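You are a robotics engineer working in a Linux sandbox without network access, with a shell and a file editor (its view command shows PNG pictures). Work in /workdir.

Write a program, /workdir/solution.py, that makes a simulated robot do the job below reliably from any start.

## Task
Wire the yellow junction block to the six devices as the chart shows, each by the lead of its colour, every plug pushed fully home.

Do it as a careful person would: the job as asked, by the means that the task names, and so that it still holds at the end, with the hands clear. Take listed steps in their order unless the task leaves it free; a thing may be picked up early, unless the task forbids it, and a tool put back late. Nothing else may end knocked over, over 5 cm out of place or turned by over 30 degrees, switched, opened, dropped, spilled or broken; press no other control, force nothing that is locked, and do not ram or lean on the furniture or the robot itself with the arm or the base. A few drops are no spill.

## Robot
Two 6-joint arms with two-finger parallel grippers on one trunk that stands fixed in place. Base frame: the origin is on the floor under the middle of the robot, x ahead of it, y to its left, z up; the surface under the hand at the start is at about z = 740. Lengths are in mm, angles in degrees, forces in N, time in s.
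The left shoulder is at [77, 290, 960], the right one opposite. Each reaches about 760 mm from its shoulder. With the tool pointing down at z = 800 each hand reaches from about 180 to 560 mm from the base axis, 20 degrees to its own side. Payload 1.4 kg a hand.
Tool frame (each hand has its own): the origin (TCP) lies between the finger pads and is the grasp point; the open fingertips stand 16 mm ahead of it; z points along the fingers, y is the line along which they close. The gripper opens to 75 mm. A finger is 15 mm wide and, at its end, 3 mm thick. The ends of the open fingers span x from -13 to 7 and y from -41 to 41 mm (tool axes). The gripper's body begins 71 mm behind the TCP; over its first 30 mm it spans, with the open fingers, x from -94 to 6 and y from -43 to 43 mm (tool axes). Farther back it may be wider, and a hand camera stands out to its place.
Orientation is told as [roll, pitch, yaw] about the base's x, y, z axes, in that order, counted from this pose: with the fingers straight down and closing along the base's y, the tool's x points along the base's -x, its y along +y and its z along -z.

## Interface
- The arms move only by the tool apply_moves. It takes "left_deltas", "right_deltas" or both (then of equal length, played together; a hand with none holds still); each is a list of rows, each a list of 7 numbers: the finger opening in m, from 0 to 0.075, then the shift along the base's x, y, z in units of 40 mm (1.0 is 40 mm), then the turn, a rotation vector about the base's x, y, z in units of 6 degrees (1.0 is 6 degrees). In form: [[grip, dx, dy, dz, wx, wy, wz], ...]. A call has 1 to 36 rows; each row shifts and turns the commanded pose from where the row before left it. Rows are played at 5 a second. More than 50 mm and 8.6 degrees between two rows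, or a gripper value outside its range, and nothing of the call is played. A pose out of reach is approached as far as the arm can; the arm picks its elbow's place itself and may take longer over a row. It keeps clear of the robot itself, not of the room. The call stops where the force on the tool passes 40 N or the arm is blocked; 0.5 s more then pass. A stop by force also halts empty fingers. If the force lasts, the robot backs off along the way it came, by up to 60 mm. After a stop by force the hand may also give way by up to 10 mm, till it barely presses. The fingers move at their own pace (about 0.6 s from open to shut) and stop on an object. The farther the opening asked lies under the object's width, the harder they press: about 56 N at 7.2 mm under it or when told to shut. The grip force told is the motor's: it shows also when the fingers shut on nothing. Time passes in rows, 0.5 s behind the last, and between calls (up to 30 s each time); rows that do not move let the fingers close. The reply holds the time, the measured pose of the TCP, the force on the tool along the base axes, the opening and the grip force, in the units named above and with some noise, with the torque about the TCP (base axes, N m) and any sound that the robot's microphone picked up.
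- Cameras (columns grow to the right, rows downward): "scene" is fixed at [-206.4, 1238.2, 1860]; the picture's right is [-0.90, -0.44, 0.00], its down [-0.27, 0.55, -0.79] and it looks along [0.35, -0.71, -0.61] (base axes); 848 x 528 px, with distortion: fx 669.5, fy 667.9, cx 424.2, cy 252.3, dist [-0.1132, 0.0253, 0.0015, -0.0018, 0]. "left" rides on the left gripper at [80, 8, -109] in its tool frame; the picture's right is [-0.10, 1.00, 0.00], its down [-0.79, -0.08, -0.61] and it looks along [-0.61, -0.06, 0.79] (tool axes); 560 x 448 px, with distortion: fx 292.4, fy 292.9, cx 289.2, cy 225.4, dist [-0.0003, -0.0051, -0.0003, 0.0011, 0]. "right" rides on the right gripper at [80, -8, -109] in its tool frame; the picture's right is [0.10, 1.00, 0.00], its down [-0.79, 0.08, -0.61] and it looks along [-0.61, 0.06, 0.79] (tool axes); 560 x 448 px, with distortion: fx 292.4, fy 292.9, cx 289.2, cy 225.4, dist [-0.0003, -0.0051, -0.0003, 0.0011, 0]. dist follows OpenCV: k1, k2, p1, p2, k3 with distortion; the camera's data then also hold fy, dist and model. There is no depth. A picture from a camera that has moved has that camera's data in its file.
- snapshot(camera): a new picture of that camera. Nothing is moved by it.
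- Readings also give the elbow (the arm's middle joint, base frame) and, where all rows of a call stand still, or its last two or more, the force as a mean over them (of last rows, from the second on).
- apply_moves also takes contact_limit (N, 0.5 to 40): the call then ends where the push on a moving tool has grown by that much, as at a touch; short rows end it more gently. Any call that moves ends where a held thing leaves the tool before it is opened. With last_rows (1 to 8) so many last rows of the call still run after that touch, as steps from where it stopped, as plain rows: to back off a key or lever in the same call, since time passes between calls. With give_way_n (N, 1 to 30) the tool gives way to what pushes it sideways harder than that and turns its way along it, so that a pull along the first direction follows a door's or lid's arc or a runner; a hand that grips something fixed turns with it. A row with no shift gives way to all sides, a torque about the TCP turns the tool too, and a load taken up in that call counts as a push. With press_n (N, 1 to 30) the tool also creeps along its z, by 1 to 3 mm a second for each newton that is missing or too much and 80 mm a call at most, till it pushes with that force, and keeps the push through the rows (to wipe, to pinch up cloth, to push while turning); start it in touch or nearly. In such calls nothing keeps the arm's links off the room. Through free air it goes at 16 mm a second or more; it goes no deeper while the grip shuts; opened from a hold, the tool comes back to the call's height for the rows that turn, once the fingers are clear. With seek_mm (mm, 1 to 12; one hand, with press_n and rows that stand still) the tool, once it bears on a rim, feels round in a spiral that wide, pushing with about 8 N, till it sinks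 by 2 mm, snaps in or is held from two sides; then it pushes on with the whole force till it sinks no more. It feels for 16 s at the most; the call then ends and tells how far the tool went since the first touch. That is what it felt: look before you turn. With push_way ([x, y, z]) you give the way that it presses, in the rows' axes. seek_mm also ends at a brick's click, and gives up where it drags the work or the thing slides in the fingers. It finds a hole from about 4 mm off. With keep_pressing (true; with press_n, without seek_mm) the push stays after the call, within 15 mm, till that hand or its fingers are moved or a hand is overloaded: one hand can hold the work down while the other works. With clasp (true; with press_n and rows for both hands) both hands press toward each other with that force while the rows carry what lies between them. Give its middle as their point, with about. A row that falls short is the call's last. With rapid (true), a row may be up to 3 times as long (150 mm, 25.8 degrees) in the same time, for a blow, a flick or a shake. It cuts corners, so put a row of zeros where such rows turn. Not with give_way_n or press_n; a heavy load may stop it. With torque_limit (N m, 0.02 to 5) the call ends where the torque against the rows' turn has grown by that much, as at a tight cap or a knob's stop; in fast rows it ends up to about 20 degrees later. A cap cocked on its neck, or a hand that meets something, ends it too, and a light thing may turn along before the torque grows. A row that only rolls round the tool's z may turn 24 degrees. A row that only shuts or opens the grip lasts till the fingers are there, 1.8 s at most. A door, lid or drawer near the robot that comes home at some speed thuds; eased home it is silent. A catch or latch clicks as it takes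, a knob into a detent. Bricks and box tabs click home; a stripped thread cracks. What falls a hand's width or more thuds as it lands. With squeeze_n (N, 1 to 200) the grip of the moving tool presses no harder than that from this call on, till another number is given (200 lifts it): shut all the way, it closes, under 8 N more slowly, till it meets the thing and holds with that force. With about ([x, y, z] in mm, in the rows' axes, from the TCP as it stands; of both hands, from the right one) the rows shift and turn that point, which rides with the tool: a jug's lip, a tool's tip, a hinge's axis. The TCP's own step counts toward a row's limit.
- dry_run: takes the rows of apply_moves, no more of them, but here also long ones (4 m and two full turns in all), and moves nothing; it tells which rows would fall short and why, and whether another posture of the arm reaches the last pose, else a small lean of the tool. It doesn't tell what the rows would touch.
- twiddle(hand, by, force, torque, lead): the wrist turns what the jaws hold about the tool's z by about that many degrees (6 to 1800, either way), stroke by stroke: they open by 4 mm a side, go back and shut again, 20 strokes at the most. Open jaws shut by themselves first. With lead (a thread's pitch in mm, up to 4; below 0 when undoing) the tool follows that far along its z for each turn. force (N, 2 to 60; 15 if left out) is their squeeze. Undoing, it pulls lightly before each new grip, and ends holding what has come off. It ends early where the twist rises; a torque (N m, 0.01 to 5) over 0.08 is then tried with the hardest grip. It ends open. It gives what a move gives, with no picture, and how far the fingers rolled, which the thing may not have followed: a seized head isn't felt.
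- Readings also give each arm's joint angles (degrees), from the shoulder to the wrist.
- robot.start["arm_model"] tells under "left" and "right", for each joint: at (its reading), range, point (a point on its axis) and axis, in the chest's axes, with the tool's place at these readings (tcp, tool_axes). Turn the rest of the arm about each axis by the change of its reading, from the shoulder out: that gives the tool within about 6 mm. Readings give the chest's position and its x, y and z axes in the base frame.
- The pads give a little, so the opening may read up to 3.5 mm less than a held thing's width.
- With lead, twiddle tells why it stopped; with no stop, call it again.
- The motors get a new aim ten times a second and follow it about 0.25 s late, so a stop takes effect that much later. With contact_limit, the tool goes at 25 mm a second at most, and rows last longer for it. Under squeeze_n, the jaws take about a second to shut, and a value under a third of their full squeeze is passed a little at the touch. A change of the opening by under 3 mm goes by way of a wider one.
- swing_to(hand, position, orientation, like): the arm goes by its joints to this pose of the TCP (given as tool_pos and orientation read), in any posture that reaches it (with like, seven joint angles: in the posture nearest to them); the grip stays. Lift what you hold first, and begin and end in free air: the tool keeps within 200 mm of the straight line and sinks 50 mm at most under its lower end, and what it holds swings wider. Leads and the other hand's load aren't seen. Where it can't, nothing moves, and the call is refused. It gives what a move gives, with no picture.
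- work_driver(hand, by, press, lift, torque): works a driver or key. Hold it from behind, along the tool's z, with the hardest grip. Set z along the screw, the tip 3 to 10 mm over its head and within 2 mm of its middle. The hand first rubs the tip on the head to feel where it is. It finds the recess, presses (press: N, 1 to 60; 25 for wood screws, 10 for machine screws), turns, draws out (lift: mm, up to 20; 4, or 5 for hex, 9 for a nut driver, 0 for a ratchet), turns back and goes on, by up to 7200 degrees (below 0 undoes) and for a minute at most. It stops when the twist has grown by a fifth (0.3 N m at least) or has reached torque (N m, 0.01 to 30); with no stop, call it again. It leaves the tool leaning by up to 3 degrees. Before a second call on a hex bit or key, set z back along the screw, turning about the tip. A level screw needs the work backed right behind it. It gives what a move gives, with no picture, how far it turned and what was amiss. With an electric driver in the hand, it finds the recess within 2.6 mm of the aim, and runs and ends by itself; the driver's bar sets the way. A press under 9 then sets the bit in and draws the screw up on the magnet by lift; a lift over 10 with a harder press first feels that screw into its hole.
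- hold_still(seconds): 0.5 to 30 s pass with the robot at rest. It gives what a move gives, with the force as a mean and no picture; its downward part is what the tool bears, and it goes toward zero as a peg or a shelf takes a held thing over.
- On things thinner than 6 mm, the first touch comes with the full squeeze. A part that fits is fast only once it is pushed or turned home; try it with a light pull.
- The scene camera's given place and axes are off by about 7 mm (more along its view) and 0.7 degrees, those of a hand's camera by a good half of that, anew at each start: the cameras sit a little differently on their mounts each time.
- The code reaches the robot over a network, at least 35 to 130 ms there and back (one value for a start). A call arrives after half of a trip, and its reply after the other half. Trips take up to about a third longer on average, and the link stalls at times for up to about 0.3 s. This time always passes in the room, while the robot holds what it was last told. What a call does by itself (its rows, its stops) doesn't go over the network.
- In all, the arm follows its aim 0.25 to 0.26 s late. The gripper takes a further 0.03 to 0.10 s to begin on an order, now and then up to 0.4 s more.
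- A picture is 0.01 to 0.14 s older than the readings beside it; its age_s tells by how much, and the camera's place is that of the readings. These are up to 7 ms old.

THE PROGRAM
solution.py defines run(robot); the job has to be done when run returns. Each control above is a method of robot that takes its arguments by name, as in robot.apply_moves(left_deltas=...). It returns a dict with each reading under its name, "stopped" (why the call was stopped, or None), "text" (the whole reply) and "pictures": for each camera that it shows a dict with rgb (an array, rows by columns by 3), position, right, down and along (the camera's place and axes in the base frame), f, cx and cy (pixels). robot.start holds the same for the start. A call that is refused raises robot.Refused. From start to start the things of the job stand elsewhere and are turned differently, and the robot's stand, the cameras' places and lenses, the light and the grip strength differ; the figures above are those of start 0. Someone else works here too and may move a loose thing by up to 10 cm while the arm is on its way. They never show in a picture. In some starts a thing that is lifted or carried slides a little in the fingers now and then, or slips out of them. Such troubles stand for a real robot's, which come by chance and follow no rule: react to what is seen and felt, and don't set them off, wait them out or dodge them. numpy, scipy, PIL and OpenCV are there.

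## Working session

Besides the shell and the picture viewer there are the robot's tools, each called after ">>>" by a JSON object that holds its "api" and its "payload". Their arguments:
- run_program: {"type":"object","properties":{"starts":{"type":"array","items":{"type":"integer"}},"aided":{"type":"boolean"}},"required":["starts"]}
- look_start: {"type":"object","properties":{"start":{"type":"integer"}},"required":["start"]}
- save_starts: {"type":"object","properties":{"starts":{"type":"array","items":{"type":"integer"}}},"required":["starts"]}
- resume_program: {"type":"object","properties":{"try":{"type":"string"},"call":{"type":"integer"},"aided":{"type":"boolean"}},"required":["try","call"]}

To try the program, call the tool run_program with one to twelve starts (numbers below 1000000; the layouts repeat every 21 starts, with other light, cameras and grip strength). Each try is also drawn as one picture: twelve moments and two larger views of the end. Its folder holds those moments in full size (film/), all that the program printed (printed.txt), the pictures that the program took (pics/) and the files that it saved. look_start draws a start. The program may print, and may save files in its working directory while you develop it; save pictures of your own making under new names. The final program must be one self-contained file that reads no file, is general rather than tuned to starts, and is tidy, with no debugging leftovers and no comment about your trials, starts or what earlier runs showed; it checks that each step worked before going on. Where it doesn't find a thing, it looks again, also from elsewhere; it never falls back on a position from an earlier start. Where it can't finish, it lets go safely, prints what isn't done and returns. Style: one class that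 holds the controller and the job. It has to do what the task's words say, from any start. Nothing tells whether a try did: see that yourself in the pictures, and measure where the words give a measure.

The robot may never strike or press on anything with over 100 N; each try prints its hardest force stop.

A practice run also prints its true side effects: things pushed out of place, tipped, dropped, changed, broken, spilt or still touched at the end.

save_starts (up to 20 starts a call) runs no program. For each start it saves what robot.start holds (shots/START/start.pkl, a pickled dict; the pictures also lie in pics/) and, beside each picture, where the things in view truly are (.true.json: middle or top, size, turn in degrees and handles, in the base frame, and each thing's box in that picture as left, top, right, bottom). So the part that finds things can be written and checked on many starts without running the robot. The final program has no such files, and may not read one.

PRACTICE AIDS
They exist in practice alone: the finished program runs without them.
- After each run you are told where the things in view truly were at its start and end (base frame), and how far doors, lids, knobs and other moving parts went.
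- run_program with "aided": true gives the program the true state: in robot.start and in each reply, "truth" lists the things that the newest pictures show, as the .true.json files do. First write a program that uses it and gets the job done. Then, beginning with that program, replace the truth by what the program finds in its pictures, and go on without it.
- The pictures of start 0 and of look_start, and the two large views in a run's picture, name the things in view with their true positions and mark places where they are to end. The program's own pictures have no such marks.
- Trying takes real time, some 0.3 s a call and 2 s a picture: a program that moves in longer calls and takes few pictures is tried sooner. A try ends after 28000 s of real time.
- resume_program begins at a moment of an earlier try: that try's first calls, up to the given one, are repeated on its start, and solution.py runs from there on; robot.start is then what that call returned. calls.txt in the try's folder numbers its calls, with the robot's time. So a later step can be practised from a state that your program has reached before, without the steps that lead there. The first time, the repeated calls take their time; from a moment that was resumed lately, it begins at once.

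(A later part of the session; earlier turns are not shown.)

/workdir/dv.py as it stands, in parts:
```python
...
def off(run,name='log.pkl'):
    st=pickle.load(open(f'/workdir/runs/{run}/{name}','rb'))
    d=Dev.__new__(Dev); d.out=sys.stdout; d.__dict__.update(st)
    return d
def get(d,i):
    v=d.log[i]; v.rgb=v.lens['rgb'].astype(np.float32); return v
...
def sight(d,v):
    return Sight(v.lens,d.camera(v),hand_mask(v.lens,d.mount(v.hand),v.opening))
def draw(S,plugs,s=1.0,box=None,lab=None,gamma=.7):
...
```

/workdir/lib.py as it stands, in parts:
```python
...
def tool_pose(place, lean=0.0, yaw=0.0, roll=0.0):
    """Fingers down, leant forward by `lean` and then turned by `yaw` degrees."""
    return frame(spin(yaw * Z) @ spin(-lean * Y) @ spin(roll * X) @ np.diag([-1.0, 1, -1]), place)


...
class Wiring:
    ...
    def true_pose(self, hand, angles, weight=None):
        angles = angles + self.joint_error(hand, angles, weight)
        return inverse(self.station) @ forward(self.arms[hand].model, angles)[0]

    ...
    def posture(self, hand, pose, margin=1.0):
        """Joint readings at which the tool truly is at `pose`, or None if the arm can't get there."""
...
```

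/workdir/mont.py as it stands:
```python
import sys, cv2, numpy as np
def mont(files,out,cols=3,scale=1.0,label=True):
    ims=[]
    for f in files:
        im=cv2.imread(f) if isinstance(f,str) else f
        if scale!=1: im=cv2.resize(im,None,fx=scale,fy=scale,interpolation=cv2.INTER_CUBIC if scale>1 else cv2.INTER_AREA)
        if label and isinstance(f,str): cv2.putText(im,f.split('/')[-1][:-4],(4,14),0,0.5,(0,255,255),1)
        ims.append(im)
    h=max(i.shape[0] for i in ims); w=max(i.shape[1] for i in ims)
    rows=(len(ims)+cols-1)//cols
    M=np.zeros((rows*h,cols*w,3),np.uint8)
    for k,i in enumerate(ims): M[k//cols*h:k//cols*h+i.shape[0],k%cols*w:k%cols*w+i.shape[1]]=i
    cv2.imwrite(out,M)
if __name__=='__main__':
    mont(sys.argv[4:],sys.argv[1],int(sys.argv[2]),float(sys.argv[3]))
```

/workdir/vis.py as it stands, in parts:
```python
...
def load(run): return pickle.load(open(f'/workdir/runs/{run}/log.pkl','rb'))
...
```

View /workdir/tmp/a.png

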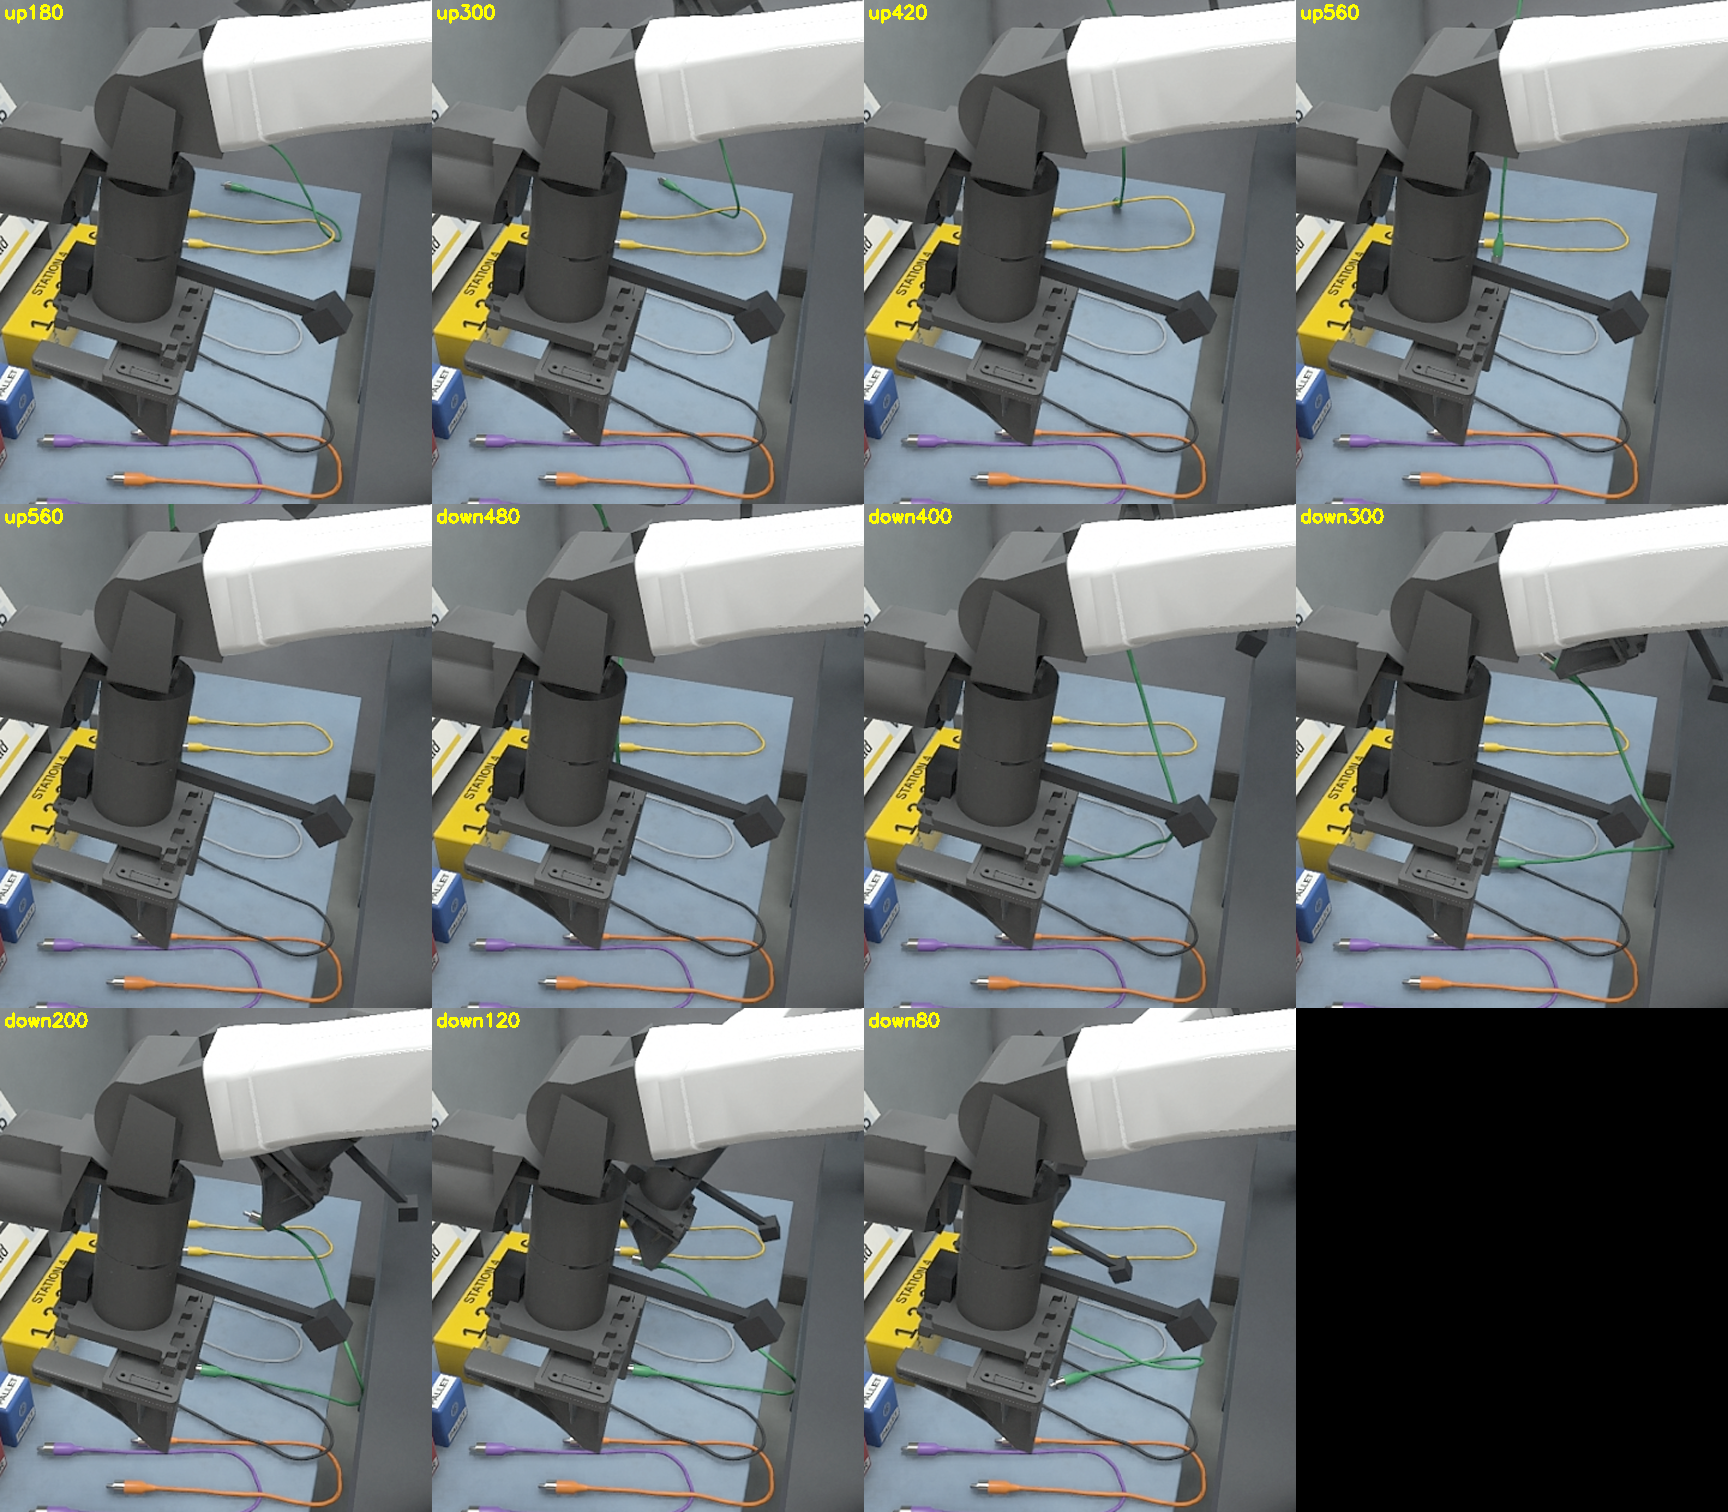

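```bash
cd /workdir && cat > t9.py <<'E'
from dv import *
d=off('011_start9'); ims=[]
L=[(i,v) for i,v in enumerate(d.log) if v.tag.startswith(('near','carried'))]
seen=set()
for i,v in L:
    k=(v.tag)
    if k in seen or v.colour in('green',): continue
    seen.add(k); v=get(d,i); S=sight(d,v)
    pose=d.true_pose(v.hand,v.angles,v.weight)@v.hold
    ims.append(draw(S,[] ,2.4,(205,50,335,240),lab=f'{i} {v.tag}'))
    if len(ims)==10: break
mont(ims,'tmp/a.png',5)
E
python3 t9.py
```

```text
(no output)
```

View /workdir/tmp/a.png

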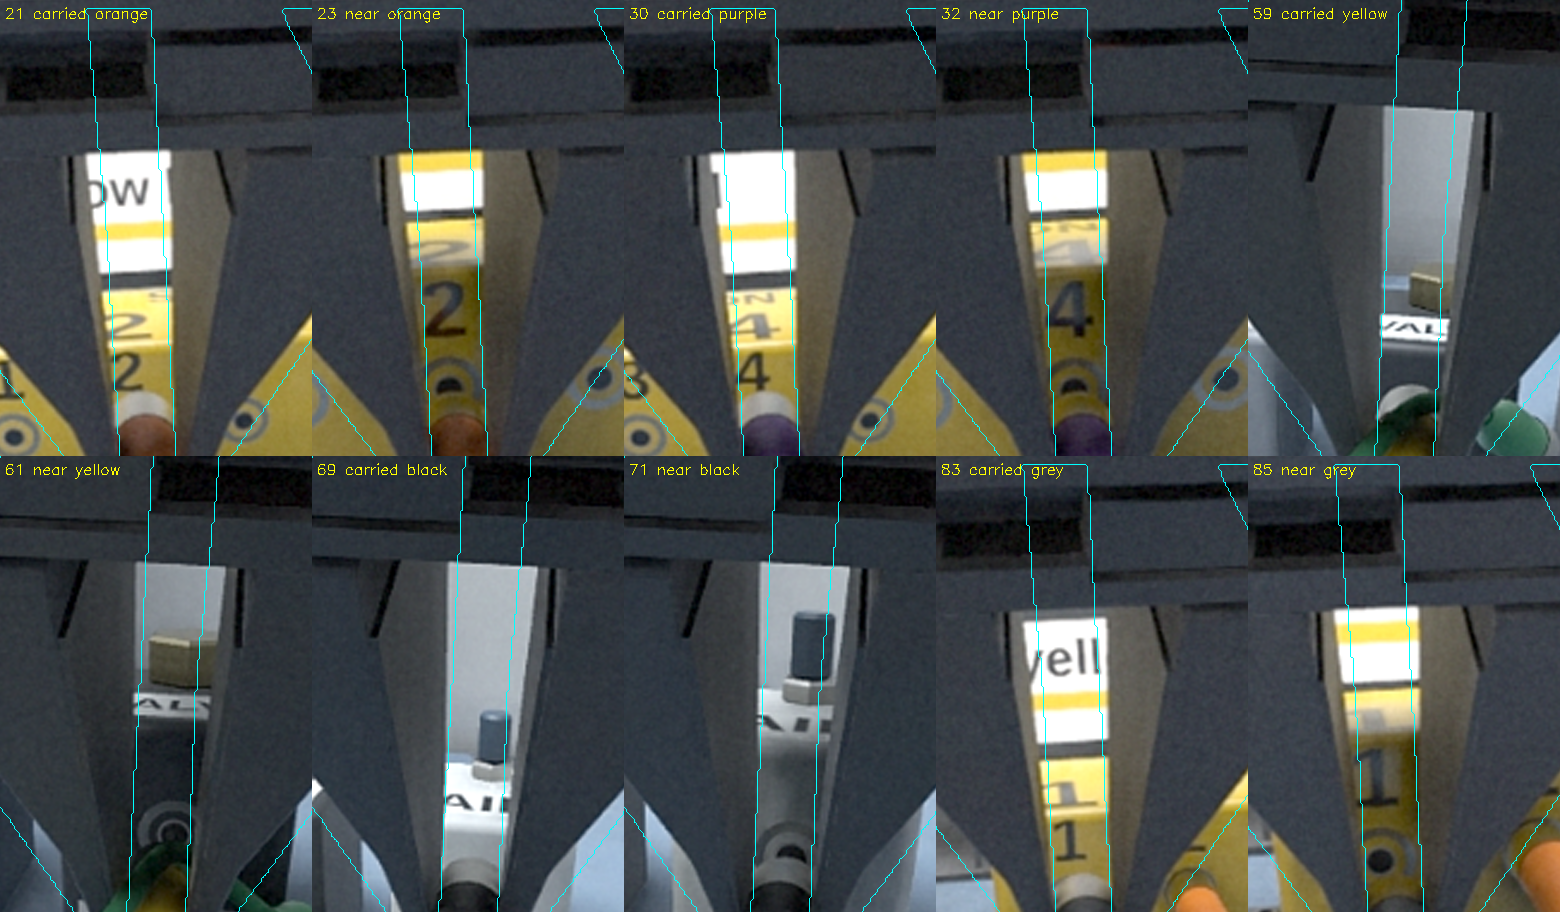

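```bash
cd /workdir && cat > t9.py <<'E'
from dv import *
d=off('011_start9'); ims=[]
L=[(i,v) for i,v in enumerate(d.log) if v.tag.startswith(('shut','carried'))]
seen=set()
for i,v in L:
    k=(v.tag)
    if k in seen or v.colour in('purple',): continue
    seen.add(k); v=get(d,i); S=sight(d,v); S.hidden[:]=False
    pose=d.true_pose(v.hand,v.angles,v.weight)@v.hold
    ims.append(draw(S,[pose] ,2.6,(215,180,325,350),lab=f'{i} {v.tag}'))
    if len(ims)==10: break
mont(ims,'tmp/a.png',5)
E
python3 t9.py
```

```text
(no output)
```

View /workdir/tmp/a.png

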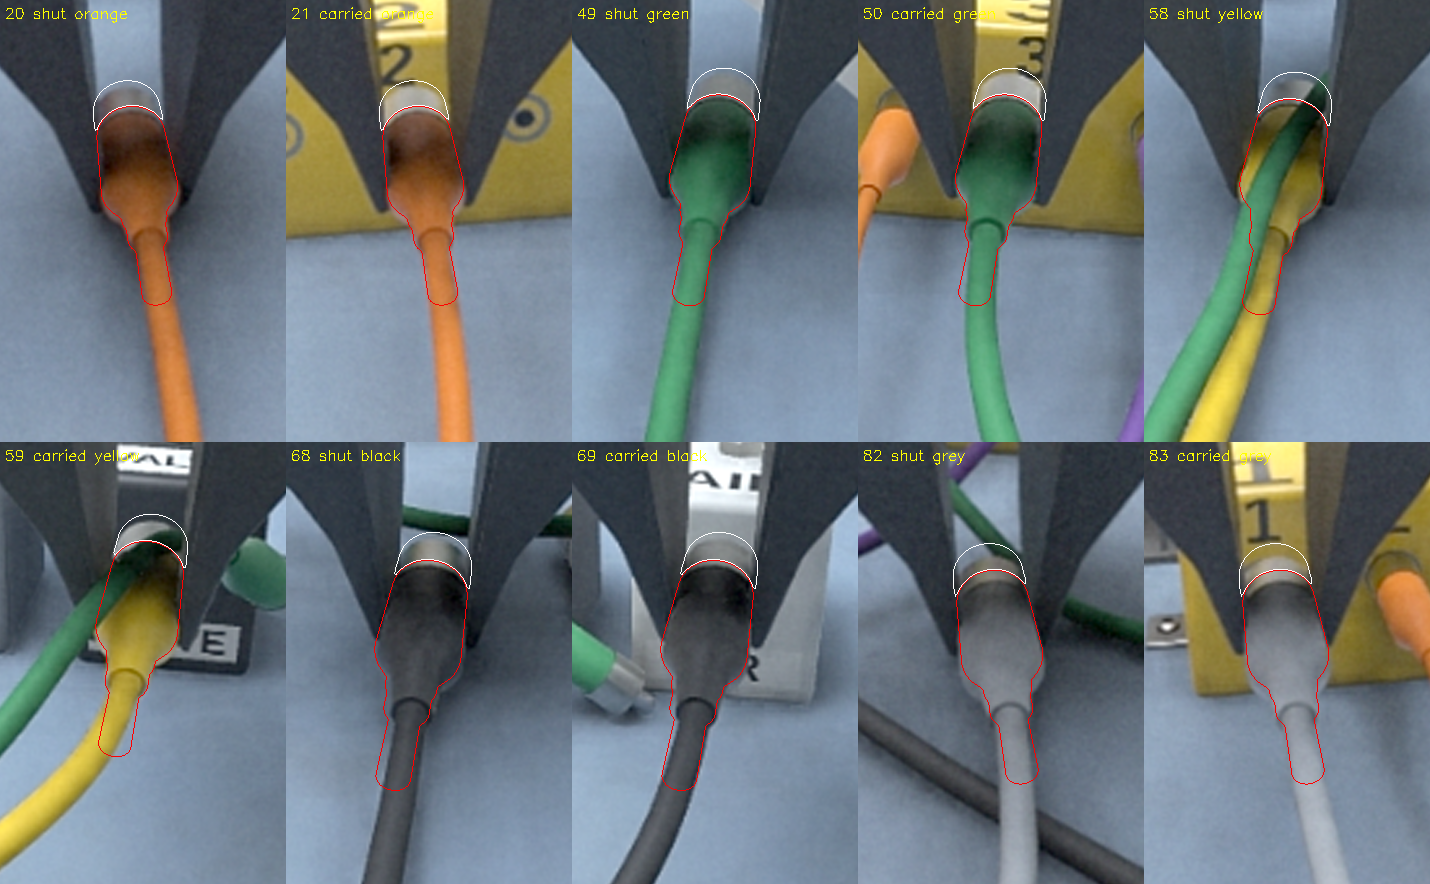

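```bash
cd /workdir && cat > t9.py <<'E'
from dv import *
import glob
print([ (r.split('/')[1], pickle.load(open(r,'rb'))['station'][:2,3].round().tolist()) for r in glob.glob('runs/01[01]*/log.pkl')])
d=off('011_start2')
for z in (590,):
  for lean in (90,100,110):
   for yaw in (0,20,40):
    out=[]
    for x in (-60,-120,-200):
      ok=[y for y in range(-440,401,20) if d.posture('right',tool_pose((x,y,z),lean,yaw),4) is not None]
      out.append((x,min(ok) if ok else None,max(ok) if ok else None,len(ok)))
    print(z,lean,yaw,out)
for z,lean in ((500,90),(400,75),(400,60),(300,55),(300,45),(200,40),(200,30),(120,25)):
   for yaw in (0,25):
    out=[]
    for x in (-100,-170):
      ok=[y for y in range(-440,401,20) if d.posture('right',tool_pose((x,y,z),lean,yaw),4) is not None]
      out.append((x,min(ok) if ok else None,max(ok) if ok else None,len(ok)))
    print(z,lean,yaw,out)
E
python3 t9.py; python3 - <<'E'
import json,glob,numpy as np
r=[]
for f in sorted(glob.glob('/workdir/shots/*/pics/*scene.true.json')):
    t=json.load(open(f)); t=t if isinstance(t,list) else t.get('things',t)
    b=[x for x in t if 'block' in x['name']]
    if b: r.append([*np.round(b[0].get('centre',b[0].get('top'))[:2]),b[0].get('yaw')])
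print(np.min(r,0),np.max(r,0),len(r))
E
```

```text
[('010_start16', [536.0, 34.0]), ('010_start7', [525.0, 40.0]), ('010_start2', [541.0, 15.0]), ('010_start3', [527.0, 26.0]), ('010_start12', [518.0, 30.0]), ('011_start2', [538.0, 16.0]), ('010_start0', [527.0, 32.0]), ('011_start9', [533.0, 29.0])]
590 90 0 [(-60, -440, -20, 22), (-120, -440, 20, 24), (-200, -440, 60, 26)]
590 90 20 [(-60, -440, 40, 25), (-120, -440, 80, 27), (-200, -440, 100, 28)]
590 90 40 [(-60, -440, 60, 26), (-120, -420, 100, 27), (-200, -360, 140, 26)]
590 100 0 [(-60, -440, 60, 26), (-120, -440, 100, 28), (-200, -440, 120, 29)]
590 100 20 [(-60, -440, 100, 28), (-120, -440, 140, 30), (-200, -440, 160, 31)]
590 100 40 [(-60, -440, 120, 29), (-120, -400, 180, 30), (-200, -360, 200, 29)]
590 110 0 [(-60, -440, 100, 28), (-120, -440, 120, 29), (-200, -440, 140, 30)]
590 110 20 [(-60, -440, 140, 30), (-120, -440, 180, 32), (-200, -440, 200, 33)]
590 110 40 [(-60, -440, 180, 32), (-120, -400, 220, 32), (-200, -340, 240, 30)]
500 90 0 [(-100, -440, 120, 29), (-170, -440, 140, 30)]
500 90 25 [(-100, -440, 180, 32), (-170, -440, 200, 33)]
400 75 0 [(-100, -440, 120, 29), (-170, -440, 120, 29)]
400 75 25 [(-100, -440, 180, 32), (-170, -440, 220, 34)]
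400 60 0 [(-100, -440, 40, 25), (-170, -440, 60, 26)]
400 60 25 [(-100, -440, 100, 28), (-170, -440, 140, 30)]
300 55 0 [(-100, -440, 100, 28), (-170, -440, 120, 29)]
300 55 25 [(-100, -440, 160, 31), (-170, -440, 200, 33)]
300 45 0 [(-100, -440, 60, 26), (-170, -440, 80, 27)]
300 45 25 [(-100, -440, 100, 28), (-170, -440, 140, 30)]
200 40 0 [(-100, -440, 100, 28), (-170, -440, 140, 30)]
200 40 25 [(-100, -440, 140, 30), (-170, -440, 180, 32)]
200 30 0 [(-100, -440, 60, 26), (-170, -440, 100, 28)]
200 30 25 [(-100, -440, 100, 28), (-170, -440, 140, 30)]
120 25 0 [(-100, -440, 80, 27), (-170, -440, 120, 29)]
120 25 25 [(-100, -440, 100, 28), (-170, -440, 140, 30)]Traceback (most recent call last):
  File "<stdin>", line 7, in <module>
    return _wrapreduction(a, np.minimum, 'min', axis, None, out,
                          keepdims=keepdims, initial=initial, where=where)
    return ufunc.reduce(obj, axis, dtype, out, **passkwargs)
           ~~~~~~~~~~~~^^^^^^^^^^^^^^^^^^^^^^^^^^^^^^^^^^^^^
ValueError: zero-size array to reduction operation minimum which has no identity
```

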